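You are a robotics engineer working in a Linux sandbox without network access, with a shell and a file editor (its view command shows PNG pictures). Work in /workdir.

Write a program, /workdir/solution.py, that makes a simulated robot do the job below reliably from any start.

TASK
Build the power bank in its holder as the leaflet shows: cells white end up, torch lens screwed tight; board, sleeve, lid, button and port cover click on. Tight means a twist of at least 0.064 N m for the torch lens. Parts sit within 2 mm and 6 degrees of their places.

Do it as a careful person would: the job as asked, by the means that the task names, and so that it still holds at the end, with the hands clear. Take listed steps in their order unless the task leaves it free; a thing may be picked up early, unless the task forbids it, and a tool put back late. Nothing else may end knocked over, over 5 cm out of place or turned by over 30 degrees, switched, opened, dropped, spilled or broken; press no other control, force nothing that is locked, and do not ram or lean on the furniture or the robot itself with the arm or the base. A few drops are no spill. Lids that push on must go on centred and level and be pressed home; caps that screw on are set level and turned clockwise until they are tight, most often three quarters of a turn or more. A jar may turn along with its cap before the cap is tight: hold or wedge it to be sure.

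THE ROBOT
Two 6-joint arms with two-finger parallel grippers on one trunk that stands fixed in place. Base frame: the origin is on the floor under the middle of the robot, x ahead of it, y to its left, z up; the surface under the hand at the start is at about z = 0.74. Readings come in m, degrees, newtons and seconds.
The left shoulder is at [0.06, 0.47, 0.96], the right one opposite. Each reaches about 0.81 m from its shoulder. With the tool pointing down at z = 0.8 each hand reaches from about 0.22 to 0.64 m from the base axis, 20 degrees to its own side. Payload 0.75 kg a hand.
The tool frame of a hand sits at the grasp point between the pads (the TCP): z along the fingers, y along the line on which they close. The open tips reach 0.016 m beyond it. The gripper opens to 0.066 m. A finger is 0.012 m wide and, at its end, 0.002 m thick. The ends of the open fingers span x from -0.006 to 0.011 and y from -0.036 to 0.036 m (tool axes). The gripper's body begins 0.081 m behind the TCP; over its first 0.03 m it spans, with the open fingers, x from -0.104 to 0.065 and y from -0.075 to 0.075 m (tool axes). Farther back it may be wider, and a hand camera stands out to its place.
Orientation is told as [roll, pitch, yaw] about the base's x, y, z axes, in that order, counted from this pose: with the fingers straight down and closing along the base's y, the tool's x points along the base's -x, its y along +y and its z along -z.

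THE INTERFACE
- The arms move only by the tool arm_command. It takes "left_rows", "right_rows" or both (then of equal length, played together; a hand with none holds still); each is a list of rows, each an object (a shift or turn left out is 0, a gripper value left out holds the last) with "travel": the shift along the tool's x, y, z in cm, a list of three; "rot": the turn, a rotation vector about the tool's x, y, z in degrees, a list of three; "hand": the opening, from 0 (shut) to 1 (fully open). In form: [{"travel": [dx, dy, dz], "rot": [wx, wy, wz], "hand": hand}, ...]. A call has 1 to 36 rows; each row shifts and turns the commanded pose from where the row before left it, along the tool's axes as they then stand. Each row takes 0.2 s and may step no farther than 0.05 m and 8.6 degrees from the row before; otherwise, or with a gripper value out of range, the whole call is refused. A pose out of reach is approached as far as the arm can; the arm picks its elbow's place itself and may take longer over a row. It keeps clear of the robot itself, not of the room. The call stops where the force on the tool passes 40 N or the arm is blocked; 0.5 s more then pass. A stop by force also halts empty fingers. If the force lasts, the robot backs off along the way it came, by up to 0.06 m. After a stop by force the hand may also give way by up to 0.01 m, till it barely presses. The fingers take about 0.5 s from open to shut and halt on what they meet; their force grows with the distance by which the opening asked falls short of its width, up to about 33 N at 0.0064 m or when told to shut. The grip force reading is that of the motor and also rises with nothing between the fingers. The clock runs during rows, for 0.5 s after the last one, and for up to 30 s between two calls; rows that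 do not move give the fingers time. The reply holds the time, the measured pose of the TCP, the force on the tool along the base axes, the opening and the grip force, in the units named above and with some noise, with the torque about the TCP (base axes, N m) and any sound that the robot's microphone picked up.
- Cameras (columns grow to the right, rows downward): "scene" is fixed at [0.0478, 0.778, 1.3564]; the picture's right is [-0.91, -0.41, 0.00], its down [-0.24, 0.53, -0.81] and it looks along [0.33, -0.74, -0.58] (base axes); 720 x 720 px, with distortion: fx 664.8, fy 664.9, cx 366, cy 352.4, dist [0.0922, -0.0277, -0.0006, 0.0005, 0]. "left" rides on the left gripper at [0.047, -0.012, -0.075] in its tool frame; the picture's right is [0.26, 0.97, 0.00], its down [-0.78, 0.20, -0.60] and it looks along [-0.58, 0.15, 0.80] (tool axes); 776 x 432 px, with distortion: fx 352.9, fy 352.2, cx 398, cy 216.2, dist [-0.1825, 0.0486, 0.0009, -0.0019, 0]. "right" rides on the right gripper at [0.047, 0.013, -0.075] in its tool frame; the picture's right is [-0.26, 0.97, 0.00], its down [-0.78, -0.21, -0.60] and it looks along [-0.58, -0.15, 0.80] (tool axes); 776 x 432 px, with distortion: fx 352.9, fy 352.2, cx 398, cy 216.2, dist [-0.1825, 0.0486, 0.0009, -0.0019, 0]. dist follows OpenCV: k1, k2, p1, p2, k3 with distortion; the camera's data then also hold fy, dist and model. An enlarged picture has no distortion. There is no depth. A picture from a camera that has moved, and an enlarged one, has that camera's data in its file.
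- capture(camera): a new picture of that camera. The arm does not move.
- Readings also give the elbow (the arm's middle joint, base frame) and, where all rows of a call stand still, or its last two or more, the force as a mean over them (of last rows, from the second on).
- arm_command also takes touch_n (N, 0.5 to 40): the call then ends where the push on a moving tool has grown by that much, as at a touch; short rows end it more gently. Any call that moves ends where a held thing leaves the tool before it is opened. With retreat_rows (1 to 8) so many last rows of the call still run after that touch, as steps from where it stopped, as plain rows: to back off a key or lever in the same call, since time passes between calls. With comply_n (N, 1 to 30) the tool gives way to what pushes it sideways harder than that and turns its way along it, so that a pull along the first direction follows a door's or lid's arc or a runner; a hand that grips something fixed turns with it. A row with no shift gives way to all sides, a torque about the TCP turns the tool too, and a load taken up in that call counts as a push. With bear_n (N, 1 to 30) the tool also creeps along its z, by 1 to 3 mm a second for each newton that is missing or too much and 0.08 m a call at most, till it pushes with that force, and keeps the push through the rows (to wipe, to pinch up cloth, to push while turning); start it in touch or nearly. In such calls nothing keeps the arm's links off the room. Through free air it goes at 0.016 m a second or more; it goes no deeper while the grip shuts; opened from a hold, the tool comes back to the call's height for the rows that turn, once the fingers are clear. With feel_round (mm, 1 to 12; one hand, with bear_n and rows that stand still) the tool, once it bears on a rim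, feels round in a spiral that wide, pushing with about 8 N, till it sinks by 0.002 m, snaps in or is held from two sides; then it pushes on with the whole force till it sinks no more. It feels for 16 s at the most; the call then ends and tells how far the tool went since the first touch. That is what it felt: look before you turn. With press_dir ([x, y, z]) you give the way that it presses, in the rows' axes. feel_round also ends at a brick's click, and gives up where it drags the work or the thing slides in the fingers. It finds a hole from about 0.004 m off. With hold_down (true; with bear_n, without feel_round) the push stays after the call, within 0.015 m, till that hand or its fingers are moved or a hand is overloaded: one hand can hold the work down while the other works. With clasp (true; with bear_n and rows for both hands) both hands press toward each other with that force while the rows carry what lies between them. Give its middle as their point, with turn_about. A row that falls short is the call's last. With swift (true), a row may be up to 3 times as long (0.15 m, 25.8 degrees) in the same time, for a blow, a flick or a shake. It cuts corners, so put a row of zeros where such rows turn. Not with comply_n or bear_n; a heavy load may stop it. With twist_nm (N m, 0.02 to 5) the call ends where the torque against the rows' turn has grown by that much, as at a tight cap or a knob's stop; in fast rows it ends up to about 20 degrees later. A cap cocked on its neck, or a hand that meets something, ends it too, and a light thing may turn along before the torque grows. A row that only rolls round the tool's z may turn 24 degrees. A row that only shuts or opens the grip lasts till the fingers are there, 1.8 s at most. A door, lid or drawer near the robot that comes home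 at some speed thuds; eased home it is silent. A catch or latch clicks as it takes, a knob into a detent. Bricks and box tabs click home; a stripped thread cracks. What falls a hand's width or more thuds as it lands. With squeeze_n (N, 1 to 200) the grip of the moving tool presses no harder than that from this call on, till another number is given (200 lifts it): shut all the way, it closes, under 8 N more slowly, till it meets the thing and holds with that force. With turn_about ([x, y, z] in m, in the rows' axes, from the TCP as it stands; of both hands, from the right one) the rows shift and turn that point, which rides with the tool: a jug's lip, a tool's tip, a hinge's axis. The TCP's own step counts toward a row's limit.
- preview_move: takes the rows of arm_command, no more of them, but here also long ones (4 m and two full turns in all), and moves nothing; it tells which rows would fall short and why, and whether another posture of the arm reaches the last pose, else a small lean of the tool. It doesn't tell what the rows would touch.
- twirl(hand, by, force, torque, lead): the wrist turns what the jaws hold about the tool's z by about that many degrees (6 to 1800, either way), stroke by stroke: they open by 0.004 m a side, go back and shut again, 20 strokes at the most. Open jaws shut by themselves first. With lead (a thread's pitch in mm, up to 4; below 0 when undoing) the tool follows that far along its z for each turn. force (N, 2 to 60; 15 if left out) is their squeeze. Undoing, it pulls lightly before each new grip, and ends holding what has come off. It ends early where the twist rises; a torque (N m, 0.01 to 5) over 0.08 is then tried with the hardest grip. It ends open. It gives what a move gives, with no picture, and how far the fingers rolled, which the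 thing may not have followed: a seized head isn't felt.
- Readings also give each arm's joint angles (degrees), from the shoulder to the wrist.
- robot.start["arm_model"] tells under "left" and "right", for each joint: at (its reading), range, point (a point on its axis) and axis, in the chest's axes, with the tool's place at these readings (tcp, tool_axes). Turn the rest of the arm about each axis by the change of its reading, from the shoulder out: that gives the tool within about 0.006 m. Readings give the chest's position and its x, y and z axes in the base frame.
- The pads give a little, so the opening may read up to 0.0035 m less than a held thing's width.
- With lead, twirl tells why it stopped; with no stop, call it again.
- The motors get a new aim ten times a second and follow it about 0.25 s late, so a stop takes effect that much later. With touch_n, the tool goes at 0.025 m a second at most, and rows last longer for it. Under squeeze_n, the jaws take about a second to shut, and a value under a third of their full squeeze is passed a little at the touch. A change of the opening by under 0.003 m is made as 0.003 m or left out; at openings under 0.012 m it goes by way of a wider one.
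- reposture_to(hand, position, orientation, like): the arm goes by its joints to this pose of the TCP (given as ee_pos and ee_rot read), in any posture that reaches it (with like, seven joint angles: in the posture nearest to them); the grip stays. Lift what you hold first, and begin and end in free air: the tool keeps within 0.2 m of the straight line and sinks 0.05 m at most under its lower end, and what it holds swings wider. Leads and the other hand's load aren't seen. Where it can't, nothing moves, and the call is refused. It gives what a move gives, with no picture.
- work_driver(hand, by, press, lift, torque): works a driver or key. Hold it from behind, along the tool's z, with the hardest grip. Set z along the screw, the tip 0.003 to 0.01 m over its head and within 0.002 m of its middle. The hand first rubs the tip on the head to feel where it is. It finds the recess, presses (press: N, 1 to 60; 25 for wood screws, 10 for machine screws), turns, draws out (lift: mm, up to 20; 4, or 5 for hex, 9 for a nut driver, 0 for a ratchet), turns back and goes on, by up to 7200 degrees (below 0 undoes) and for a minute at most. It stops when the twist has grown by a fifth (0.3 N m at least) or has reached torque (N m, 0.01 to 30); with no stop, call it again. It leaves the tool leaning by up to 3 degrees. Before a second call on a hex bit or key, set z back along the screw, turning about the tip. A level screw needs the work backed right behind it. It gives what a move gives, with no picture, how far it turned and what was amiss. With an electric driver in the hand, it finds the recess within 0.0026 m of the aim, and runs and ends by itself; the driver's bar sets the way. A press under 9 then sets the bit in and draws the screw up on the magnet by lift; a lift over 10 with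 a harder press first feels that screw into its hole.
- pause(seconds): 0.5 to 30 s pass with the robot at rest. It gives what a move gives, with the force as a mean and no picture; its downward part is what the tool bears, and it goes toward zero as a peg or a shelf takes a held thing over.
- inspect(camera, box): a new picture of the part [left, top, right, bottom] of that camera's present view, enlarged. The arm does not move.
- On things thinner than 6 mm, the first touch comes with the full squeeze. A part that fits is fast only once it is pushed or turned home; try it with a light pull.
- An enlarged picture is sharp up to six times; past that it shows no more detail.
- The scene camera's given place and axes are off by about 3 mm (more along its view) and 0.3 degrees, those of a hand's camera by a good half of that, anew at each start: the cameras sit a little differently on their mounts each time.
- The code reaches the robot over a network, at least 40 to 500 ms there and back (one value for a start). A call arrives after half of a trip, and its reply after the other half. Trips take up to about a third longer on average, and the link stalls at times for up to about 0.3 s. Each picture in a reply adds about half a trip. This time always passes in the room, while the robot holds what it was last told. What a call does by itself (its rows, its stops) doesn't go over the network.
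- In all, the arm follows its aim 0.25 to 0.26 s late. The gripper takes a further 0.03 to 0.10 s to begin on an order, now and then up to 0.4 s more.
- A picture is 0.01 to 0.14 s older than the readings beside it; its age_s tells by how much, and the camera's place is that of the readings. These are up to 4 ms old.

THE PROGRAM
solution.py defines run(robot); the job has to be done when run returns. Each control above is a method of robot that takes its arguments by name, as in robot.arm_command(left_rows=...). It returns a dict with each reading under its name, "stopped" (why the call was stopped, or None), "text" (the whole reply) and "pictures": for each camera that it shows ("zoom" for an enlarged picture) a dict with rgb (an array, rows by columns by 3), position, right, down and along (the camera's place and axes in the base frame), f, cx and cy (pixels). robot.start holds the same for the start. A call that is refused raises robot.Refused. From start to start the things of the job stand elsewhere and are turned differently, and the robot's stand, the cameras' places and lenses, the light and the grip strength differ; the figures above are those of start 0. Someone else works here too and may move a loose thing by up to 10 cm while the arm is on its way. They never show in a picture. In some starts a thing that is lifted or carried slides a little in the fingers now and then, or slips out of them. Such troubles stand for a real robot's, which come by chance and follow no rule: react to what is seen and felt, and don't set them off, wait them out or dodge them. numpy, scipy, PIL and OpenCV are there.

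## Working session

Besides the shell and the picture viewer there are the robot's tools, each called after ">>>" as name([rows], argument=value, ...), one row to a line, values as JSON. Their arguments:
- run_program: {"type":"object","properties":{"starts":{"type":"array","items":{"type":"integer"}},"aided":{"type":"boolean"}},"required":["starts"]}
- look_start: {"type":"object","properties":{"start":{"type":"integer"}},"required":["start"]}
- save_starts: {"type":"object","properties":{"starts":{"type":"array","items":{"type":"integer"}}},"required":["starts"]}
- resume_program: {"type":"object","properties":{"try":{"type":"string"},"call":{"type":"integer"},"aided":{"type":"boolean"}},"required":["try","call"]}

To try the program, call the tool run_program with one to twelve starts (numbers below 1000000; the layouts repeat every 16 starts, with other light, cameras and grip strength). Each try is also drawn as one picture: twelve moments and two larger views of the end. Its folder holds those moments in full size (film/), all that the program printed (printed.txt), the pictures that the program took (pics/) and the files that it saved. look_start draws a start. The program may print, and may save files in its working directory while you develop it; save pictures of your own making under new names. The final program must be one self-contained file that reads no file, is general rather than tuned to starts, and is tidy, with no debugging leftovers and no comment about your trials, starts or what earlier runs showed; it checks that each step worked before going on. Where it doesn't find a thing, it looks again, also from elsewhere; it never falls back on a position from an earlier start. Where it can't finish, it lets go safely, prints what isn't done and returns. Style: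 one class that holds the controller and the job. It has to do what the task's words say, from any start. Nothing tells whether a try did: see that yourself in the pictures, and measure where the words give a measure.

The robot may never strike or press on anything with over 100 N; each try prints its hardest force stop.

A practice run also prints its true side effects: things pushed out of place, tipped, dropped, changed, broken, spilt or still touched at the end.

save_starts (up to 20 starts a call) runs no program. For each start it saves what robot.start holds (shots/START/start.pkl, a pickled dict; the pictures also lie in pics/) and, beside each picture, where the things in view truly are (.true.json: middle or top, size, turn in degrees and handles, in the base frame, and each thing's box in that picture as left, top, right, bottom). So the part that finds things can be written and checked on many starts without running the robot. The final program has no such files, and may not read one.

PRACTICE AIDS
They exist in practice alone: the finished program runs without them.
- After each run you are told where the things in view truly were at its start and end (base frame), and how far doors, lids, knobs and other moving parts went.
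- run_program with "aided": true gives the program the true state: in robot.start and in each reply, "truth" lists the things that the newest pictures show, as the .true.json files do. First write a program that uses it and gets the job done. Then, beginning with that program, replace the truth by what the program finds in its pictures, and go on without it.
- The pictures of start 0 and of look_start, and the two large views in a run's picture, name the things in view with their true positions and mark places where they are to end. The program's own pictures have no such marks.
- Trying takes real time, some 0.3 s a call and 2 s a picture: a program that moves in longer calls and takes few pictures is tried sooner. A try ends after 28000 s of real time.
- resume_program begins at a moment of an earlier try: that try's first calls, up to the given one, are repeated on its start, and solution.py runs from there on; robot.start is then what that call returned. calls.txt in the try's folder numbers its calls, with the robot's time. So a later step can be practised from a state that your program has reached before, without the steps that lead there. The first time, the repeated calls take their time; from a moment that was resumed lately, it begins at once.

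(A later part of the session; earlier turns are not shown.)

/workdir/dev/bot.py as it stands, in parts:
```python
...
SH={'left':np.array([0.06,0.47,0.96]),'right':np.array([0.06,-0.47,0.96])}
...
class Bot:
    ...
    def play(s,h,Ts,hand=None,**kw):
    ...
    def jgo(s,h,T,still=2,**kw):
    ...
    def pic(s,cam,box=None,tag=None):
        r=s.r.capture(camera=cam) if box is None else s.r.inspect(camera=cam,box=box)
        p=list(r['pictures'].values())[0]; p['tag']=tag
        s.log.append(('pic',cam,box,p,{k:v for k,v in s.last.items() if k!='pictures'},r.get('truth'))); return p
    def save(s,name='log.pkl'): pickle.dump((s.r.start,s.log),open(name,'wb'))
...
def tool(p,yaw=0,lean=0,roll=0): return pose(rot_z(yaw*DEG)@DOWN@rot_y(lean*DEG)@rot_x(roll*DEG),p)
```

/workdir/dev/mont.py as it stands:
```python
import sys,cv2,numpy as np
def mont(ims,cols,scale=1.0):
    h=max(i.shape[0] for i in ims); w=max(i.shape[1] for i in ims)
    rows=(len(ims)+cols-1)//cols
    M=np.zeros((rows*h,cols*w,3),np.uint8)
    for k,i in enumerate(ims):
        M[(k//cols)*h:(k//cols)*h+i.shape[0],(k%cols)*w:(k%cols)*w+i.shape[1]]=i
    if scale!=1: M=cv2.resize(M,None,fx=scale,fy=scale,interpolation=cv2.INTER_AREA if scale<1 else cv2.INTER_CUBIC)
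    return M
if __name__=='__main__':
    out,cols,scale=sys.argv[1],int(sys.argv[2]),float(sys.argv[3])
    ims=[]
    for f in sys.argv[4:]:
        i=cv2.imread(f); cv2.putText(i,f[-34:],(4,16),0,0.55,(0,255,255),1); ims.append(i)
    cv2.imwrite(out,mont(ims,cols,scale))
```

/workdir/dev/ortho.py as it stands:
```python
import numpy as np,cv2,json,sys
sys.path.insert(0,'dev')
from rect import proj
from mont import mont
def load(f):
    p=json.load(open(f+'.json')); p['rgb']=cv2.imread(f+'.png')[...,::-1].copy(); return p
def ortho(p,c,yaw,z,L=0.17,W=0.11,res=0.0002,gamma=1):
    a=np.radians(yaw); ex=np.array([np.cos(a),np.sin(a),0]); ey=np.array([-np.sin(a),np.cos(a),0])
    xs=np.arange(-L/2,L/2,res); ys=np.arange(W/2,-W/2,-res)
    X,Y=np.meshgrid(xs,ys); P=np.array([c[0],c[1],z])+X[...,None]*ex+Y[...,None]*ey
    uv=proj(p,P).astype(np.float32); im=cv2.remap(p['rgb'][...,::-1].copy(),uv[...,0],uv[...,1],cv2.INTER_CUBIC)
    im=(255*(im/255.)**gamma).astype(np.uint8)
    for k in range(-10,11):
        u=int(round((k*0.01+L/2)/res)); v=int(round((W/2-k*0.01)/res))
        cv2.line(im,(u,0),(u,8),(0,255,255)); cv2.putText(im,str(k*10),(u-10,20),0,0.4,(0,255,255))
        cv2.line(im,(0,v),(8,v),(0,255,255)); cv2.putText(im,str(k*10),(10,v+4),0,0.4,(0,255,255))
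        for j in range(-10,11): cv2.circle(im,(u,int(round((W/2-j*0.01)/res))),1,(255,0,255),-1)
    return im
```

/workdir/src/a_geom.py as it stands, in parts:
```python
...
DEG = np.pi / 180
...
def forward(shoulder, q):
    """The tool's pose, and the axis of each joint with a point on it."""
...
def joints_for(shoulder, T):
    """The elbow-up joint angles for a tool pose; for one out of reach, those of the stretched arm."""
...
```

```bash
cd /workdir; cat dev/shapes_dev.py dev/bot.py dev/lib.py dev/e3.py
```

```text
DIM=dict(sx=144.,sy=75.,sd=6.4,sz=6.2,hz=5.,hl=160.,hw=91.,tl=111.,tw=48.,tz=19.,til=108.,tiw=45.,tbl=114.,tbw=51.,tbz=12.,
 dl=107.,dw=44.,dh=24.,dd=19.,cd=18.,ch=65.,cw=14.,cb=7.,ct=17.,bl=106.,bw=43.,bh=1.6,bp=12.,bz=1.9,
 rl=100.,rw=38.,rh=1.6,rd=5.,rdz=1.9,rcl=24.,rcw=12.,rcz=9.6,rpx=34.,rpd=6.,rpz=9.6,
 sl=107.,sw=44.,sh=11.,shd=13.,shz=8.,sfz=8.,srl=105.,srw=42.,sil=101.,siw=39.,
 vl=114.,vw=51.,vh=82.,vil=111.,viw=48.,vc=3.,
 ll=114.,lw=51.,lh=17.,lc=3.,lbx=-36.,lbd=20.,lbz=22.,lbt=18.,lyd=6.,lyz=22.3,lhx=-13.,lhd=13.,lpx=35.,lpl=24.,lpw=17.,lwx=7.,lwl=18.,lww=12.,lsz=5.,
 ol=96.,ow=38.,oh=5.6,oc=2.,obx=-36.,obd=14.,obz=10.,oyd=5.,oyz=11.,ocl=18.,ocw=12.,ocz=12.,ocx=0.,
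 nd=26.,nh=12.,ng=20.,kl=28.,kw=21.,kh=8.,kt=2.5,ud=12.,uh=10.,ut=10.)
def shapes(D):
    D=Record(**D); S={}; H=hole_places()
    screws=corners(D.sx,D.sy)
    S['holder']=[top_edge(circles(D.sd,screws),D.sz,BLUE),foot_edge(circles(D.sd,screws),D.hz,BLUE),
        top_edge(oblong(D.tl,D.tw,2),D.tz,DARK),
        block(D.tl,D.tw,5,D.tz,2),block(D.tbl,D.tbw,5,D.tbz,3),block(91,68,0,10.5),block(132,40,0,10.5)]
    S['deep']=[top_edge(oblong(D.dl,D.dw),D.dh,RED,BRIGHT),foot_edge(oblong(D.dl,D.dw),0,RED),marking(circles(D.dd,H),D.dh,DARK),
        flanks(0.1,2,22,RED,corners(D.dl,D.dw)),block(D.dl,D.dw,0,D.dh)]
    S['cell']=[flanks(D.cd,3,62,GREEN),foot_edge(circles(D.cd),0.5,GREEN),marking(circles(D.cw),D.ch,(1,0,0)),top_edge(circles(D.ct),D.ch-0.3,GREEN),drum(D.cd,0,D.ch)]
    S['blue']=[top_edge(oblong(D.bl,D.bw),D.bh,BLUE),foot_edge(oblong(D.bl,D.bw),0,BLUE),marking(circles(D.bp,H,gap=0.55),D.bz,(1,0,0)),block(D.bl,D.bw,0,D.bh)]
    posts=[(D.rpx,0),(-D.rpx,0)]
    S['red']=[top_edge(oblong(D.rl,D.rw),D.rh,RED),foot_edge(oblong(D.rl,D.rw),0,RED),marking(circles(D.rd,H,10),D.rdz,UNRED),
        top_edge(oblong(D.rcl,D.rcw),D.rcz,(-1,0,0)),foot_edge(oblong(D.rcl,D.rcw),D.rh,(-1,0,0)),top_edge(circles(D.rpd,posts,12),D.rpz,UNRED),
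        block(D.rl,D.rw,0,D.rh),block(D.rcl,D.rcw,0,D.rcz)]+[drum(D.rpd,0,D.rpz,p) for p in posts]
    S['shallow']=[marking(circles(D.shd,H),D.shz,DARK),foot_edge(oblong(D.sl,D.sw),0,BLUE),top_edge(oblong(D.srl,D.srw,2),D.sh,BLUE),
        block(D.sl,D.sw,0,D.shz),block(D.srl,2,0,D.sh,at=(0,20.3)),block(D.srl,2,0,D.sh,at=(0,-20.3)),block(2,D.srw,0,D.sh,at=(51.5,0)),block(2,D.srw,0,D.sh,at=(-51.5,0))]
    S['sleeve']=[top_edge(oblong(D.vl,D.vw,3),D.vh,BLUE,PALE),marking(oblong(D.vil,D.viw,2),D.vh,(0,0,-1)),foot_edge(oblong(D.vl,D.vw,3),0,BLUE),
        flanks(2*D.vc,3,79,BLUE,corners(D.vl,D.vw,D.vc)),block(D.vl,D.vw,0,D.vh,D.vc)]
    S['lid']=[top_edge(oblong(D.ll,D.lw,3),D.lh,DARK,BRIGHT),foot_edge(oblong(D.ll,D.lw,3),D.lsz,DARK),
        top_edge(circles(D.lbd,[(D.lbx,0)],24),D.lbz-0.5,BRIGHT),marking(circles(D.lyd,[(D.lbx,0)],16),D.lyz,YELLOW),
        top_edge(circles(D.lhd,[(D.lhx,0)]),D.lh,DARK),top_edge(oblong(D.lpl,D.lpw,at=(D.lpx,0)),D.lh,DARK),
        block(D.ll,D.lw,D.lsz,D.lh,D.lc),drum(D.lbd,0,D.lbz-0.5,(D.lbx,0))]
    S['board']=[top_edge(oblong(D.ol,D.ow,2),D.oh,GREEN),foot_edge(oblong(D.ol,D.ow,2),D.oh-1.6,GREEN),top_edge(circles(D.obd,[(D.obx,0)]),D.obz,RED),
        marking(circles(D.oyd,[(D.obx,0)],14),D.oyz,YELLOW),top_edge(oblong(D.ocl,D.ocw,at=(D.ocx,0)),D.ocz,RED),foot_edge(oblong(D.ocl,D.ocw,at=(D.ocx,0)),D.oh,RED),
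        block(D.ol,D.ow,D.oh-1.6,D.oh,2),block(D.ocl,D.ocw,5,D.ocz,at=(D.ocx,0)),drum(D.obd,5,D.obz,(D.obx,0)),block(6,13,5,14,at=(24,0)),block(6,13,5,14,at=(38,0)),block(6,6,5,11,at=(-16,0))]
    S['lens']=[marking(circles(D.ng,count=32),D.nh,BRIGHT),top_edge(circles(D.nd,count=40),D.nh,BLUE,BLUE),drum(D.nd,0,D.nh)]
    S['cover']=[top_edge(oblong(D.kl,D.kw,1,step=1),D.kh,BLUE),foot_edge(oblong(D.kl,D.kw,1,step=1),D.kh-D.kt,BLUE),block(D.kl,D.kw,D.kh-D.kt,D.kh,1)]
    S['button']=[top_edge(circles(D.ud,count=32),D.uh-0.5,RED),foot_edge(circles(D.ud,count=32),0,RED),flanks(D.ud,1,9,RED,step=1),drum(D.ud,0,D.uh)]
    return S
import pickle,time
SH={'left':np.array([0.06,0.47,0.96]),'right':np.array([0.06,-0.47,0.96])}
def rowto(A,B):
    D=inverse(A)@B
    return {'travel':[float(x) for x in D[:3,3]*100],'rot':[float(x) for x in rotation_vector(D[:3,:3])/DEG]}
class Bot:
    def __init__(s,robot):
        s.r=robot; s.last=robot.start; s.log=[]
        s.C={h:read_pose(robot.start,h) for h in HANDS}
        if 'left' in robot.start.get('pictures',{}): s.M={h:inverse(s.C[h])@camera_pose(robot.start['pictures'][h]) for h in HANDS}
    def play(s,h,Ts,hand=None,**kw):
        for i in range(0,len(Ts),36):
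            rows=[]
            for T in Ts[i:i+36]:
                rows.append(rowto(s.C[h],T)); s.C[h]=T
            if hand is not None: rows[0]['hand']=hand
            s.last=s.r.arm_command(**{h+'_rows':rows},**kw)
            s.log.append(('move',h,s.C[h].copy(),{k:v for k,v in s.last.items() if k not in('pictures',)},Ts[i:i+36]))
            if s.last['stopped']: print('STOP',s.last['stopped'])
        return s.last
    def goto(s,h,T,still=1,**kw): return s.play(h,between(s.C[h],T,0.04,8*DEG)+[T]*still,**kw)
    def jgo(s,h,T,still=2,**kw):
        a,b=joints_for(SH[h],s.C[h]),joints_for(SH[h],T)
        n=int(np.abs(b-a).sum()/(7*DEG)*max(1,0)+1)
        while True:
            Ts=[forward(SH[h],a+(b-a)*k/n)[0] for k in range(n+1)]
            D=np.array([difference(Ts[k+1],Ts[k]) for k in range(n)])
            if np.linalg.norm(D[:,:3],axis=1).max()<0.045 and np.linalg.norm(D[:,3:],axis=1).max()<8*DEG: break
            n+=1
        return s.play(h,Ts[1:]+[T]*still,**kw)
    def pic(s,cam,box=None,tag=None):
        r=s.r.capture(camera=cam) if box is None else s.r.inspect(camera=cam,box=box)
        p=list(r['pictures'].values())[0]; p['tag']=tag
        s.log.append(('pic',cam,box,p,{k:v for k,v in s.last.items() if k!='pictures'},r.get('truth'))); return p
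    def save(s,name='log.pkl'): pickle.dump((s.r.start,s.log),open(name,'wb'))
    def viewpose(s,h,target,dist,yaw,lean):
        R=rot_z(yaw*DEG)@DOWN@rot_y(lean*DEG); Rc=R@s.M[h][:3,:3]
        return pose(Rc,np.array(target)-dist*Rc@unit([0,-0.15,1]))@inverse(s.M[h])
def ok(h,T):
    q=joints_for(SH[h],T)
    return stretch(SH[h],T)<0.595 and (q>JOINT_LOW+0.1).all() and (q<JOINT_HIGH-0.1).all() and abs(q[3])<1.4 and q[4]>0.3
def tool(p,yaw=0,lean=0,roll=0): return pose(rot_z(yaw*DEG)@DOWN@rot_y(lean*DEG)@rot_x(roll*DEG),p)
import sys,os,json,pickle
sys.path.insert(0,'/workdir/dev')
from mont import mont
for f in ('src/a_geom.py','src/b_shapes.py','src/c_vision.py','dev/shapes_dev.py','dev/bot.py'): exec(compile(open('/workdir/'+f).read(),f,'exec'))
np.set_printoptions(suppress=True,precision=3,linewidth=170)
NAMES={'blue contact plate':'blue','deep cell frame':'deep','round cell':'cell','shallow cell frame':'shallow','red contact plate':'red','charger board':'board','power bank sleeve':'sleeve','power bank lid':'lid'}
def diag(t,r):
    return np.diag(np.r_[np.ones(3)*t*MM,np.ones(3)*r*DEG]**2)
def draw(view,bodies,others=(),scale=1,gamma=0.7,res=None,fingers=True):
    im=(255*(view.rgb[...,::-1]/255.)**gamma).astype(np.uint8)
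    if fingers and view.screens:
        u,v=np.meshgrid(np.arange(0,view.size[0],2),np.arange(0,view.size[1],2))
        K=np.array([[view.f[0],0,view.centre[0]],[0,view.f[1],view.centre[1]],[0,0,1]])
        xy=cv2.undistortPointsIter(np.c_[u.ravel(),v.ravel()].astype(float)[:,None],K,view.dist,None,None,(3,30,1e-6))[:,0]
        m=blocked(np.c_[xy,np.ones(len(xy))],np.zeros(3),view.screens).reshape(u.shape).astype(np.uint8)
        cs,_=cv2.findContours(m,cv2.RETR_LIST,cv2.CHAIN_APPROX_NONE); cv2.drawContours(im,[c*2 for c in cs],-1,(255,255,0),1)
    im=cv2.resize(im,None,fx=scale,fy=scale,interpolation=cv2.INTER_CUBIC)
    for b in bodies:
        e=outline(view,b,list(bodies)+list(others))
        if e is None: continue
        off,sure=find_edges(view,e,2)
        for p,o,s in zip(e.pixels,off,sure):
            q=((p+0.5)*scale-0.5)*16
            cv2.circle(im,(int(q[0]),int(q[1])),16,(0,255,0) if s>0.3 and abs(o)<1 else (0,0,255),-1,cv2.LINE_AA,4)
    return im

if os.path.exists('/workdir/dev/v/a.png'): os.remove('/workdir/dev/v/a.png')
def run(robot):
    b=Bot(robot); sc=robot.start['pictures']['scene']; S=camera_pose(sc)
    def zoom(P,half,tag):
        X=apply(inverse(S),P); u,v=sc['f']*X[:2]/X[2]+[sc['cx'],sc['cy']]; w=half*sc['f']/X[2]
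        b.pic('scene',[int(max(0,u-w)),int(max(0,v-w)),int(min(720,u+w)),int(min(720,v+w))],tag)
    b.jgo('left',tool([0.22,0.80,1.0],40))
    P=np.array([0.45,0.03,1.02]); d=unit(P-S[:3,3]); z=unit(np.cross(UP,d)); z=z*np.sign(z[0]); 
    for name,y in (('side',d),('front',np.cross(z,d))):
        for sg in (1,-1):
            T=pose(np.array([np.cross(sg*y,z),sg*y,z]).T,P); q=joints_for(SH['right'],T)
            print(name,sg,q/DEG)
    for name,y in (('side',d),('front',np.cross(z,d))):
        c=[pose(np.array([np.cross(sg*y,z),sg*y,z]).T,P) for sg in(1,-1)]
        T=min(c,key=lambda T:abs(joints_for(SH['right'],T)[5]))
        b.jgo('right',T)
        for hand in (1,0.3,0):
            b.play('right',[T]*5,hand=hand); b.pic('right',tag='fing'); zoom(P-0.01*z,0.04,name)
            if hand==1: zoom(P-0.1*z,0.16,name)
    b.play('right',[b.C['right']]*5,hand=1)
    for h,things in (('right',[('lid',(0.505,-0.235,0.755)),('shallow',(0.442,-0.353,0.75)),('sleeve',(0.576,-0.25,0.80)),('red',(0.489,-0.066,0.755)),('blue',(0.401,-0.06,0.755))]),
                     ('left',[('lens',(0.357,0.345,0.745)),('cover',(0.383,0.262,0.745)),('button',(0.615,0.432,0.745)),('holder',(0.535,0.098,0.75)),('deep',(0.407,0.142,0.76))])):
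        b.jgo(h,tool([0.35,SH[h][1]*0.6,0.98]))
        for name,P in things:
            for yaw,lean in ((-60,0),(0,20),(0,-10),(60,0)):
                T=b.viewpose(h,P,0.2,yaw,lean)
                T[2,3]=max(T[2,3],0.88)
                if not ok(h,T): continue
                b.jgo(h,T); b.pic(h,tag=name); 
                b.pic(h,[200,40,600,300],tag=name)
        b.jgo(h,tool([0.3,SH[h][1],1.0]))
    b.save()
```

View /workdir/start0/pics/000_scene.png

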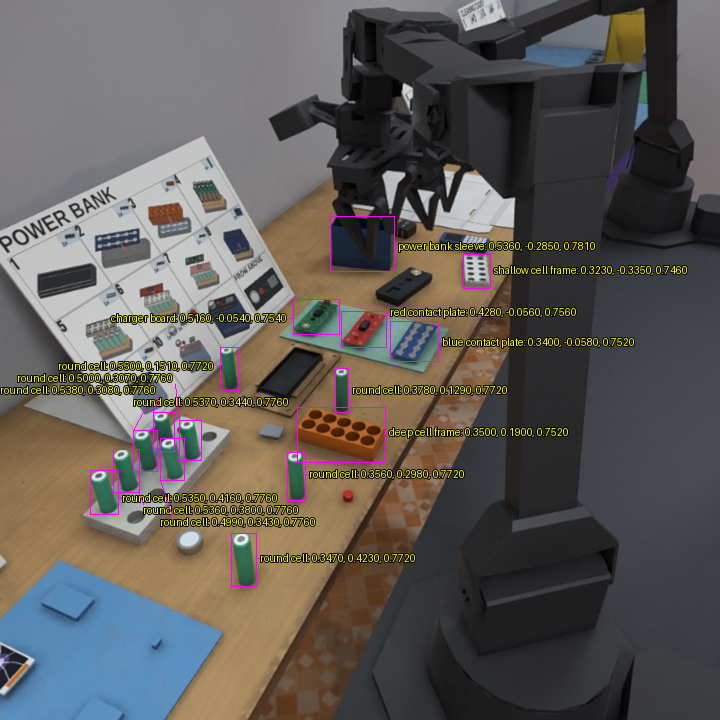

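```bash
cd /workdir; cat dev/ba.py dev/t2.py dev/t3.py dev/e2.py dev/mont.py; ls runs/006_start1 runs/007_start1 runs/007_start1/pics | head -120; ls shots/0 shots/0/pics
```

```text
exec(open('/workdir/dev/lib.py').read())
def sample_pts(shape,eye):
    out={}
    for k,p in enumerate(shape):
        if p.kind=='edge': out[k]=p.point
        elif p.kind=='flank': out[k]=(p.axis,p.radius)
    return out
def ba(views,bodies,D,keys,reaches,D0=None,sig=1.0,verbose=True):
    D0=D0 or dict(D)
    nodes=[n for n in views+bodies if n.spread is not None]; slot={id(n):6*k for k,n in enumerate(nodes)}; N=6*len(nodes); size=N+len(keys)
    for n in nodes:
        if not hasattr(n,'prior'): n.prior=n.pose.copy()
    for reach in reaches:
        S=shapes(D); dS=[shapes({**D,k:D[k]+1e-3}) for k in keys]
        dep={n:[(j,d[n]) for j,d in enumerate(dS) if any((not np.allclose(a.point,b.point,atol=1e-9,rtol=0)) if a.kind=='edge' else (a.kind=='flank' and (a.radius!=b.radius or not np.allclose(a.axis,b.axis,atol=1e-9,rtol=0))) for a,b in zip(S[n],d[n]))] for n in S}
        for b in bodies: b.shape=S[b.name]
        H=np.zeros((size,size)); g=np.zeros(size); allr=[]
        for v in views:
            for b in bodies:
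                e=outline(v,b,bodies)
                if e is None: continue
                rr=reach*max(1,(v.f[0]/np.linalg.norm(v.pose[:3,3]-b.pose[:3,3])/2500)**0.5)
                off,sure=find_edges(v,e,rr); pts=apply(b.pose,e.local); mo=edge_motion(v,pts,e.normal)
                w=sure/(1+(off/(0.4*rr))**2)**2/0.7**2; allr.append(off[sure>0.3])
                cols=[];J=[]
                for node,sg in((v,-1),(b,1)):
                    if node.spread is not None: cols+=list(range(slot[id(node)],slot[id(node)]+6)); J.append(sg*np.c_[mo,np.cross(pts-node.pose[:3,3],mo)])
                ml=mo@b.pose[:3,:3]
                for j,sh in dep[b.name]:
                    d=np.zeros((len(pts),3))
                    for k in np.unique(e.piece):
                        m=e.piece==k; a,c=b.shape[k],sh[k]
                        d[m]=(c.point-a.point)[e.row[m]] if a.kind=='edge' else (c.axis-a.axis)[e.row[m]]+(c.radius-a.radius)*e.out[m]
                    cols.append(N+j); J.append(((d*ml).sum(1)/1e-3)[:,None])
                if not J: continue
                J=np.hstack(J); H[np.ix_(cols,cols)]+=(J*w[:,None]).T@J; g[cols]+=J.T@(w*off)
        for n in nodes:
            k=slot[id(n)]; I=np.linalg.inv(n.spread); H[k:k+6,k:k+6]+=I; g[k:k+6]+=I@difference(n.prior,n.pose)
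        for j,k in enumerate(keys): H[N+j,N+j]+=1/sig**2; g[N+j]+=(D0[k]-D[k])/sig**2
        st=np.linalg.solve(H,g)*1.3
        for n in nodes: n.pose=nudged(n.pose,st[slot[id(n)]:slot[id(n)]+6])
        for j,k in enumerate(keys): D[k]+=st[N+j]
        a=np.abs(np.concatenate(allr))
        if verbose: print(reach,len(a),np.median(a).round(3),(a<1).mean().round(3),flush=True)
    sd=np.sqrt(np.diag(np.linalg.inv(H)))[N:]
    if keys: print(' '.join('%s=%.2f(%.2f)'%(k,D[k],s) for k,s in zip(keys,sd)))
    return H,slot
def flat(t,r,z=0.05,tl=0.05): return np.diag(np.r_[t*MM,t*MM,z*MM,tl*DEG,tl*DEG,r*DEG]**2)
def truth_bodies(truth,S):
    B=[Record(name=NAMES[t['name']],pose=flat_pose(*t['centre'][:2],t['foot_top_z'][0],t['yaw']*DEG),spread=flat(0.4,0.4,0.02 if t['foot_top_z'][0]==0.74 else 0.4)) for t in truth]
    for b in B: b.shape=S[b.name]
    return B
exec(open('/workdir/dev/ba.py').read())
from ortho import load
D=dict(DIM); S=shapes(D)
st,log=pickle.load(open('runs/007_start1/log.pkl','rb'))
bodies=truth_bodies(st['truth'],S)
bodies+=[Record(name=n,pose=flat_pose(x,y,0.74,a*DEG),spread=flat(s,s*2),shape=S[n]) for n,x,y,a,s in(('lid',0.49,-0.225,-90,0.4),('holder',0.529,0.098,-90,3))]
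P=[l for l in log if l[0]=='pic']
views=[]
for i,l in enumerate(P):
    if i<14: continue
    h=l[1]; p=l[3]; M=inverse(read_pose(st,h))@camera_pose(st['pictures'][h])
    v=make_view(p,camera_pose(p),diag(8,3),finger_screens(l[4][h+'_width'],M)); v.i=i; v.h=h; v.read=l[4]; v.nom=v.pose.copy(); v.tag=p['tag']; v.M=M
    if l[2] is None:
        sc=aim_view(v,bodies,[],25,np.arange(-4,4.1,1)*DEG); v.slopes={}
    else: v.pose=views[-1].pose.copy()
    sp=[b.spread for b in bodies]
    for b in bodies: b.spread=None
    r=fit([v],bodies,reaches=(8,6,4,3,2))
    for b,s in zip(bodies,sp): b.spread=s
    n=sum(r.count.values()); v.share=sum(r.count[k]*r.share[k] for k in r.count)/max(n,1)
    print(i,v.tag,round(float(sc),2),n,round(v.share,2),(difference(v.pose,v.nom)*np.r_[[1000]*3,[1/DEG]*3]).round(1))
    views.append(v)
pickle.dump((views,bodies),open('dev/v/t2.pkl','wb'))
exec(open('/workdir/dev/ba.py').read())
from ortho import load
D=dict(DIM); S=shapes(D)
views,bodies=pickle.load(open('dev/v/t2.pkl','rb'))
views=[v for v in views if v.share>0.3]
for v in views: v.prior=v.nom
for k in (13,14,15,16,17,18,19,20,22):
    p=load('runs/003_start1/pics/%03d_zoom'%k); v=make_view(p,camera_pose(p),diag(3,0.3)); v.tag='scene';v.i=100+k; v.h='scene'
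    if k==13: v.pose=nudged(v.pose,np.zeros(6))
    if k in(13,14): aim_view(v,bodies,[],40,[0]); 
    else: v.pose=views[-1].pose.copy()
    v.slopes={}; v.prior=camera_pose(p); views.append(v)
for n,x,y in (('lens',0.357,0.345),('cover',0.383,0.262),('button',0.615,0.432)):
    v=[v for v in views if v.tag==n and v.f[0]<400][0]; best=(-1,)
    for a in (range(0,180,5) if n=='cover' else [0]):
        b=Record(name=n,pose=flat_pose(x,y,0.74,a*DEG),shape=S[n],spread=flat(10,10 if n=='cover' else 0.1,0.02))
        sh,sc=best_shift(v,[outline(v,b)],30)
        if sc>best[0]: best=(sc,sh,b)
    sc,sh,b=best; c=b.pose[:3,3]+[0,0,0.008]; ray=v.pose[:3,:3]@to_rays(v,(project(v,c)+sh)[None])[0]
    b.pose[:2,3]=(v.pose[:3,3]+ray*(c[2]-v.pose[2,3])/ray[2])[:2]; bodies.append(b); print(n,sc,b.pose[:3,3],yaw_of(b.pose)/DEG); v.slopes={}
keys=[k for k in D if k not in('hl','hw','til','tiw','tbl','tbw','tbz','cb','sfz','sil','siw','lc','lbt','lwx','lwl','lww','oc','ut','vc','dl')]
ba(views,bodies,D,[],(6,4),DIM)
ba(views,bodies,D,keys,(5,5,4,4,3,3,3,2,2,2,2),DIM,sig=2.0)
pickle.dump((views,bodies,D),open('dev/v/t3.pkl','wb'))
for b in bodies: print(b.name,(b.pose[:3,3]*1000).round(1),round(yaw_of(b.pose)/DEG,2),end='; ')
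def run(robot):
    b=Bot(robot); t0=time.time()
    th={t['name']:t for t in robot.start['truth']}
    red=np.array(th['red contact plate']['centre'])
    H=np.array([red[0]+0.035,red[1]+0.17,0.75])
    b.goto('right',tool([0.30,-0.42,1.05]))
    b.pic('scene')
    D=np.array(th['deep cell frame']['centre'])
    M=(H+D)/2
    for k,(c,dz,yaw,lean) in enumerate([(M,0.14,0,0),(M,0.14,-45,0),(M,0.14,-90,0),(H,0.11,-90,0),(H,0.11,-90,-20),(M,0.14,0,0),(M,0.14,45,0),(M,0.14,90,0),(H,0.11,90,0),(H,0.11,90,20),(M,0.14,0,0),(D,0.11,0,0),(M,0.14,0,0),(M,0.22,0,0)]):
        T=tool(c+[0,0,dz],yaw,lean); T[:2,3]+=T[:2,0]*0.06*(lean==0)
        r=b.goto('left',T,still=2)
        b.pic('left')
        print(k,r['t'],np.round(T[:3,3],4),r['left_ee_pos'],r['left_ee_rot'],r['left_joint angles'],time.time()-t0)
    p=b.pic('left',[0,0,776,432]); print({k:(v if k!='rgb' else v.shape) for k,v in p.items()},time.time()-t0)
    p=b.pic('left',[300,100,500,300]); print({k:(v if k!='rgb' else v.shape) for k,v in p.items()},time.time()-t0)
    b.save()
import sys,cv2,numpy as np
def mont(ims,cols,scale=1.0):
    h=max(i.shape[0] for i in ims); w=max(i.shape[1] for i in ims)
    rows=(len(ims)+cols-1)//cols
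    M=np.zeros((rows*h,cols*w,3),np.uint8)
    for k,i in enumerate(ims):
        M[(k//cols)*h:(k//cols)*h+i.shape[0],(k%cols)*w:(k%cols)*w+i.shape[1]]=i
    if scale!=1: M=cv2.resize(M,None,fx=scale,fy=scale,interpolation=cv2.INTER_AREA if scale<1 else cv2.INTER_CUBIC)
    return M
if __name__=='__main__':
    out,cols,scale=sys.argv[1],int(sys.argv[2]),float(sys.argv[3])
    ims=[]
    for f in sys.argv[4:]:
        i=cv2.imread(f); cv2.putText(i,f[-34:],(4,16),0,0.55,(0,255,255),1); ims.append(i)
    cv2.imwrite(out,mont(ims,cols,scale))
runs/006_start1:
calls.txt
film
film.png
log.pkl
pics
printed.txt
solution.py

runs/007_start1:
calls.txt
film
film.png
log.pkl
pics
printed.txt
solution.py

runs/007_start1/pics:
000_left.json
000_left.png
000_right.json
000_right.png
000_scene.json
000_scene.png
007_right.json
007_right.png
008_zoom.json
008_zoom.png
009_zoom.json
009_zoom.png
012_right.json
012_right.png
013_zoom.json
013_zoom.png
015_right.json
015_right.png
016_zoom.json
016_zoom.png
020_right.json
020_right.png
021_zoom.json
021_zoom.png
022_zoom.json
022_zoom.png
024_right.json
024_right.png
025_zoom.json
025_zoom.png
028_right.json
028_right.png
029_zoom.json
029_zoom.png
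036_right.json
036_right.png
037_zoom.json
037_zoom.png
040_right.json
040_right.png
041_zoom.json
041_zoom.png
044_right.json
044_right.png
045_zoom.json
045_zoom.png
047_right.json
047_right.png
048_zoom.json
048_zoom.png
051_right.json
051_right.png
052_zoom.json
052_zoom.png
055_right.json
055_right.png
056_zoom.json
056_zoom.png
059_right.json
059_right.png
060_zoom.json
060_zoom.png
062_right.json
062_right.png
063_zoom.json
063_zoom.png
068_right.json
068_right.png
069_zoom.json
069_zoom.png
072_right.json
072_right.png
073_zoom.json
073_zoom.png
075_right.json
075_right.png
076_zoom.json
076_zoom.png
079_right.json
079_right.png
080_zoom.json
080_zoom.png
082_right.json
082_right.png
083_zoom.json
083_zoom.png
086_right.json
086_right.png
087_zoom.json
087_zoom.png
089_right.json
089_right.png
090_zoom.json
090_zoom.png
093_right.json
093_right.png
094_zoom.json
094_zoom.png
096_right.json
096_right.png
097_zoom.json
shots/0:
pics
start.pkl

shots/0/pics:
000_left.json
000_left.png
000_left.true.json
000_right.json
000_right.png
000_right.true.json
000_scene.json
000_scene.png
000_scene.true.json
```

```bash
cd /workdir; cat runs/007_start1/pics/036_right.json | head -50; python3 - <<'E'
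import pickle
st,log=pickle.load(open('runs/007_start1/log.pkl','rb'))
print({k:v for k,v in st.items() if k not in('pictures','truth','arm_model')})
print(log[0][3])
for t in st['truth']: print(t)
E
```

```text
{"position": [0.4774, -0.1449, 0.9572], "right": [0.964, 0.2659, -0.0067], "down": [0.2177, -0.7744, 0.5941], "along": [0.1528, -0.5742, -0.8044], "f": 352.9, "cx": 398.0, "cy": 216.2, "fy": 352.2, "dist": [-0.1825, 0.0486, 0.0009, -0.0019, 0], "model": "radial", "age_s": 0.045}{'stopped': None, 'text': 't: 0.0\nleft_ee_pos: [0.3268, 0.134, 1.018]\nleft_ee_rot: [0.7, 0.5, -0.2]\nleft_ft_force: [-0.2, 0.3, -0.3]\nleft_torque: [-0.01, 0.0, -0.03]\nleft_width: 0.066\nleft_gripper_force: 0.1\nleft_joint angles: [51.6, 14.5, 0.0, 79.0, 0.0, 87.4, 51.3]\nleft_elbow: [0.142, 0.3658, 1.236]\nright_ee_pos: [0.3217, -0.1452, 1.065]\nright_ee_rot: [-0.8, 0.5, 0.2]\nright_ft_force: [-0.1, -0.8, -0.4]\nright_torque: [0.0, -0.02, 0.0]\nright_width: 0.066\nright_gripper_force: 0.1\nright_joint angles: [51.2, 12.1, 0.0, 73.3, 0.0, 95.5, 50.9]\nright_elbow: [0.136, -0.376, 1.2409]\nchest position: [-0.0, 0.0001, 0.96]\nchest axes: [[1.0, 0.0, 0.0], [0.0, 1.0, 0.0], [0.0, 0.0, 1.0]]', 't': 0.0, 'left_ee_pos': [0.3268, 0.134, 1.018], 'left_ee_rot': [0.7, 0.5, -0.2], 'left_ft_force': [-0.2, 0.3, -0.3], 'left_torque': [-0.01, 0.0, -0.03], 'left_width': 0.066, 'left_gripper_force': 0.1, 'left_joint angles': [51.6, 14.5, 0.0, 79.0, 0.0, 87.4, 51.3], 'left_elbow': [0.142, 0.3658, 1.236], 'right_ee_pos': [0.3217, -0.1452, 1.065], 'right_ee_rot': [-0.8, 0.5, 0.2], 'right_ft_force': [-0.1, -0.8, -0.4], 'right_torque': [0.0, -0.02, 0.0], 'right_width': 0.066, 'right_gripper_force': 0.1, 'right_joint angles': [51.2, 12.1, 0.0, 73.3, 0.0, 95.5, 50.9], 'right_elbow': [0.136, -0.376, 1.2409],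 'chest position': [-0.0, 0.0001, 0.96], 'chest axes': [[1.0, 0.0, 0.0], [0.0, 1.0, 0.0], [0.0, 0.0, 1.0]]}
{'stopped': None, 'text': "t: 7.8\nleft_ee_pos: [0.2223, 0.7988, 0.9867]\nleft_ee_rot: [-1.8, 1.5, 39.9]\nleft_ft_force: [1.9, 2.9, 0.2]\nleft_mean force: [1.44, 2.99, 0.11]\nleft_torque: [-0.07, 0.01, 0.01]\nleft_width: 0.066\nleft_gripper_force: 0.1\nleft_joint angles: [-64.3, 4.4, 0.0, 98.8, 1.0, 79.0, -24.6]\nleft_elbow: [0.0959, 0.5441, 1.2551]\nright_ee_pos: [0.3217, -0.1453, 1.065]\nright_ee_rot: [-0.8, 0.5, 0.2]\nright_ft_force: [-0.3, 0.5, 0.0]\nright_mean force: [-0.05, -0.41, -0.06]\nright_torque: [0.06, 0.0, 0.0]\nright_width: 0.066\nright_gripper_force: 0.1\nright_joint angles: [51.2, 12.2, 0.0, 73.3, -0.1, 95.6, 50.9]\nright_elbow: [0.136, -0.3748, 1.2409]\nleft joints allow a turn about the tool's z of: [150.0, -200.0]\nchest position: [-0.0, 0.0001, 0.96]\nchest axes: [[1.0, 0.0, 0.0], [0.0, 1.0, 0.0], [0.0, 0.0, 1.0]]", 't': 7.8, 'left_ee_pos': [0.2223, 0.7988, 0.9867], 'left_ee_rot': [-1.8, 1.5, 39.9], 'left_ft_force': [1.9, 2.9, 0.2], 'left_mean force': [1.44, 2.99, 0.11], 'left_torque': [-0.07, 0.01, 0.01], 'left_width': 0.066, 'left_gripper_force': 0.1, 'left_joint angles': [-64.3, 4.4, 0.0, 98.8, 1.0, 79.0, -24.6], 'left_elbow': [0.0959, 0.5441, 1.2551], 'right_ee_pos': [0.3217, -0.1453, 1.065], 'right_ee_rot': [-0.8, 0.5, 0.2], 'right_ft_force': [-0.3, 0.5, 0.0], 'right_mean force': [-0.05, -0.41, -0.06], 'right_torque': [0.06, 0.0, 0.0], 'right_width': 0.066, 'right_gripper_force': 0.1, 'right_joint angles': [51.2, 12.2, 0.0, 73.3, -0.1, 95.6, 50.9], 'right_elbow': [0.136, -0.3748, 1.2409], "left joints allow a turn about the tool's z of": [150.0, -200.0], 'chest position': [-0.0, 0.0001, 0.96], 'chest axes': [[1.0, 0.0, 0.0], [0.0, 1.0, 0.0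], [0.0, 0.0, 1.0]], 'truth': [{'name': 'blue contact plate', 'centre': [0.401, -0.06, 0.752], 'size': [0.106, 0.043, 0.002], 'yaw': -94.0, 'tilt': 0, 'foot_top_z': [0.751, 0.753]}, {'name': 'deep cell frame', 'centre': [0.407, 0.142, 0.752], 'size': [0.107, 0.044, 0.024], 'yaw': -98.0, 'tilt': 0, 'foot_top_z': [0.74, 0.764]}, {'name': 'round cell', 'centre': [0.557, 0.377, 0.776], 'size': [0.018, 0.018, 0.065], 'yaw': -90.0, 'tilt': 0, 'foot_top_z': [0.744, 0.809]}, {'name': 'round cell', 'centre': [0.557, 0.341, 0.776], 'size': [0.018, 0.018, 0.065], 'yaw': -90.0, 'tilt': 0, 'foot_top_z': [0.744, 0.809]}, {'name': 'round cell', 'centre': [0.557, 0.305, 0.776], 'size': [0.018, 0.018, 0.065], 'yaw': -90.0, 'tilt': 0, 'foot_top_z': [0.744, 0.809]}, {'name': 'round cell', 'centre': [0.557, 0.269, 0.776], 'size': [0.018, 0.018, 0.065], 'yaw': -90.0, 'tilt': 0, 'foot_top_z': [0.744, 0.809]}, {'name': 'round cell', 'centre': [0.588, 0.192, 0.772], 'size': [0.018, 0.018, 0.065], 'yaw': 165.0, 'tilt': 0, 'foot_top_z': [0.74, 0.805]}, {'name': 'round cell', 'centre': [0.419, 0.412, 0.772], 'size': [0.018, 0.018, 0.065], 'yaw': 161.0, 'tilt': 0, 'foot_top_z': [0.74, 0.805]}, {'name': 'round cell', 'centre': [0.458, 0.241, 0.772], 'size': [0.018, 0.018, 0.065], 'yaw': -157.0, 'tilt': 0, 'foot_top_z': [0.74, 0.805]}, {'name': 'round cell', 'centre': [0.519, 0.305, 0.776], 'size': [0.018, 0.018, 0.065], 'yaw': -90.0, 'tilt': 0, 'foot_top_z': [0.744, 0.809]}, {'name': 'round cell', 'centre': [0.519, 0.269, 0.776], 'size': [0.018, 0.018, 0.065], 'yaw': -90.0, 'tilt': 0, 'foot_top_z': [0.744, 0.809]}, {'name': 'round cell', 'centre': [0.519, 0.233, 0.776], 'size': [0.018, 0.018, 0.065], 'yaw': -90.0, 'tilt': 0, 'foot_top_z': [0.744, 0.809]}, {'name': 'shallow cell frame', 'centre': [0.442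, -0.353, 0.746], 'size': [0.107, 0.044, 0.011], 'yaw': 15.0, 'tilt': 0, 'foot_top_z': [0.74, 0.751]}, {'name': 'red contact plate', 'centre': [0.489, -0.066, 0.756], 'size': [0.1, 0.038, 0.01], 'yaw': -94.0, 'tilt': 0, 'foot_top_z': [0.751, 0.761]}, {'name': 'charger board', 'centre': [0.709, -0.255, 0.747], 'size': [0.096, 0.038, 0.014], 'yaw': 106.0, 'tilt': 0, 'foot_top_z': [0.74, 0.754]}, {'name': 'power bank sleeve', 'centre': [0.576, -0.25, 0.781], 'size': [0.114, 0.051, 0.082], 'yaw': -75.0, 'tilt': 0, 'foot_top_z': [0.74, 0.822]}]}
{'name': 'blue contact plate', 'centre': [0.401, -0.06, 0.752], 'size': [0.106, 0.043, 0.002], 'yaw': -94.0, 'tilt': 0, 'foot_top_z': [0.751, 0.753]}
{'name': 'deep cell frame', 'centre': [0.407, 0.142, 0.752], 'size': [0.107, 0.044, 0.024], 'yaw': -98.0, 'tilt': 0, 'foot_top_z': [0.74, 0.764]}
{'name': 'round cell', 'centre': [0.557, 0.377, 0.776], 'size': [0.018, 0.018, 0.065], 'yaw': -90.0, 'tilt': 0, 'foot_top_z': [0.744, 0.809]}
{'name': 'round cell', 'centre': [0.557, 0.341, 0.776], 'size': [0.018, 0.018, 0.065], 'yaw': -90.0, 'tilt': 0, 'foot_top_z': [0.744, 0.809]}
{'name': 'round cell', 'centre': [0.557, 0.305, 0.776], 'size': [0.018, 0.018, 0.065], 'yaw': -90.0, 'tilt': 0, 'foot_top_z': [0.744, 0.809]}
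{'name': 'round cell', 'centre': [0.557, 0.269, 0.776], 'size': [0.018, 0.018, 0.065], 'yaw': -90.0, 'tilt': 0, 'foot_top_z': [0.744, 0.809]}
{'name': 'round cell', 'centre': [0.588, 0.192, 0.772], 'size': [0.018, 0.018, 0.065], 'yaw': 165.0, 'tilt': 0, 'foot_top_z': [0.74, 0.805]}
{'name': 'round cell', 'centre': [0.419, 0.412, 0.772], 'size': [0.018, 0.018, 0.065], 'yaw': 161.0, 'tilt': 0, 'foot_top_z': [0.74, 0.805]}
{'name': 'round cell', 'centre': [0.458, 0.241, 0.772], 'size': [0.018, 0.018, 0.065], 'yaw': -157.0, 'tilt': 0, 'foot_top_z': [0.74, 0.805]}
{'name': 'round cell', 'centre': [0.519, 0.305, 0.776], 'size': [0.018, 0.018, 0.065], 'yaw': -90.0, 'tilt': 0, 'foot_top_z': [0.744, 0.809]}
{'name': 'round cell', 'centre': [0.519, 0.269, 0.776], 'size': [0.018, 0.018, 0.065], 'yaw': -90.0, 'tilt': 0, 'foot_top_z': [0.744, 0.809]}
{'name': 'round cell', 'centre': [0.519, 0.233, 0.776], 'size': [0.018, 0.018, 0.065], 'yaw': -90.0, 'tilt': 0, 'foot_top_z': [0.744, 0.809]}
{'name': 'shallow cell frame', 'centre': [0.442, -0.353, 0.746], 'size': [0.107, 0.044, 0.011], 'yaw': 15.0, 'tilt': 0, 'foot_top_z': [0.74, 0.751]}
{'name': 'red contact plate', 'centre': [0.489, -0.066, 0.756], 'size': [0.1, 0.038, 0.01], 'yaw': -94.0, 'tilt': 0, 'foot_top_z': [0.751, 0.761]}
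{'name': 'charger board', 'centre': [0.709, -0.255, 0.747], 'size': [0.096, 0.038, 0.014], 'yaw': 106.0, 'tilt': 0, 'foot_top_z': [0.74, 0.754]}
{'name': 'power bank sleeve', 'centre': [0.576, -0.25, 0.781], 'size': [0.114, 0.051, 0.082], 'yaw': -75.0, 'tilt': 0, 'foot_top_z': [0.74, 0.822]}
```

```bash
cd /workdir; ls runs/003_start1/pics | head -60; ls dev/v
```

```text
000_left.json
000_left.png
000_right.json
000_right.png
000_scene.json
000_scene.png
001_zoom.json
001_zoom.png
002_zoom.json
002_zoom.png
003_zoom.json
003_zoom.png
004_zoom.json
004_zoom.png
005_zoom.json
005_zoom.png
006_zoom.json
006_zoom.png
007_zoom.json
007_zoom.png
008_zoom.json
008_zoom.png
009_zoom.json
009_zoom.png
010_zoom.json
010_zoom.png
011_zoom.json
011_zoom.png
012_zoom.json
012_zoom.png
013_zoom.json
013_zoom.png
014_zoom.json
014_zoom.png
015_zoom.json
015_zoom.png
016_zoom.json
016_zoom.png
017_zoom.json
017_zoom.png
018_zoom.json
018_zoom.png
019_zoom.json
019_zoom.png
020_zoom.json
020_zoom.png
021_zoom.json
021_zoom.png
022_zoom.json
022_zoom.png
a.png
b.png
c.png
t2.pkl
t3.pkl
```

```bash
cd /workdir; python3 dev/mont.py dev/v/a.png 4 0.55 runs/003_start1/pics/00[1-9]_zoom.png runs/003_start1/pics/01[0-2]_zoom.png
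```

```text
(no output)
```

View /workdir/dev/v/a.png

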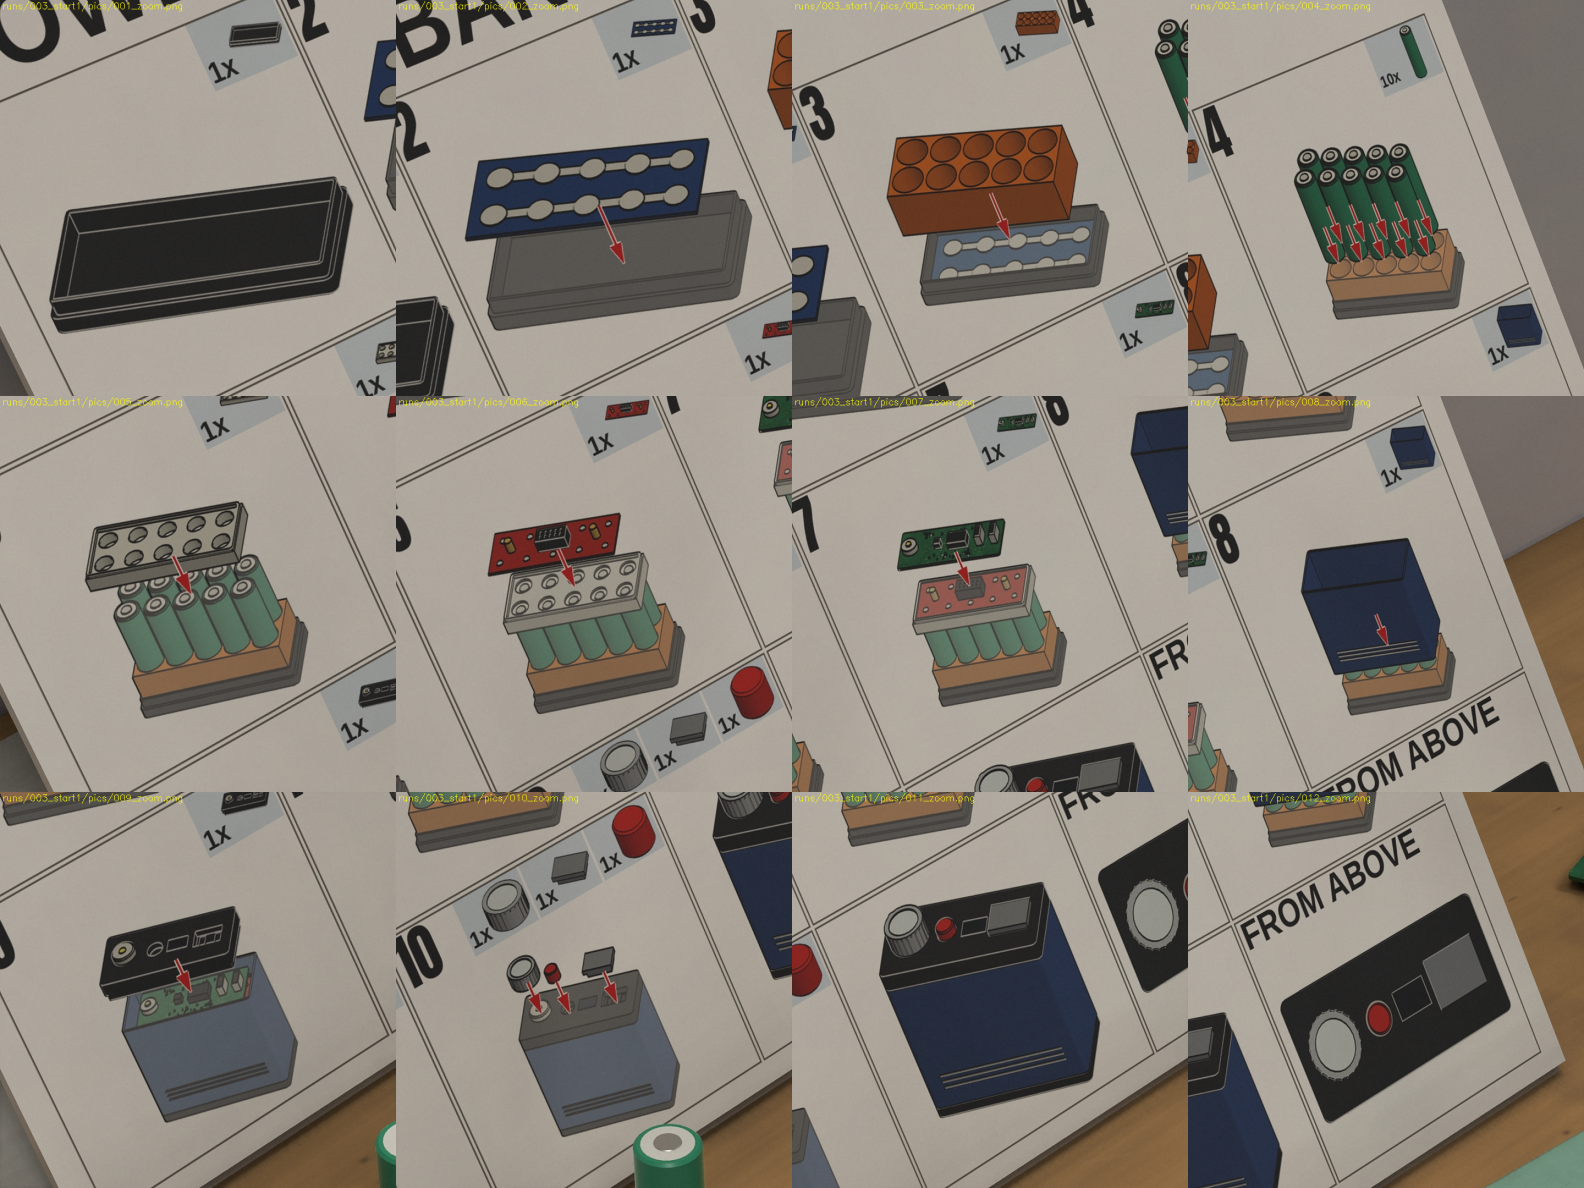

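```bash
cd /workdir; cat > dev/e4.py <<'E'
def run(robot):
    b=Bot(robot); h='left'
    th={t['name']:t for t in robot.start['truth']}
    red=np.array(th['red contact plate']['centre'])
    H=np.array([red[0]+0.035,red[1]+0.17,0.75])
    b.jgo('right',tool([0.30,-0.42,1.05]))
    T=tool([H[0]-0.08,H[1]+0.02,0.87],0); b.jgo(h,T,still=4); q0=joints_for(SH[h],T); b.pic(h,tag=('init',))
    for j,st in enumerate([0.3,0.3,0.3,0.7,0.5,0.7]):
        for k in [1,2,3,4,5,4,3,2,1,0,-1,-2,-3,-4,-5,-4,-3,-2,-1,0,1,2,3,4,5,0]:
            q=q0.copy(); q[j]+=k*st*DEG
            b.play(h,[forward(SH[h],q)[0]]*2)
            if robot.start['truth'][0]['centre'][0]==0.401: b.pic(h,tag=(j,k))
    for k in range(4): b.play(h,[T]*20)
    b.save()
E
cat src/a_geom.py dev/bot.py dev/e4.py > solution.py
```

```text
(no output)
```

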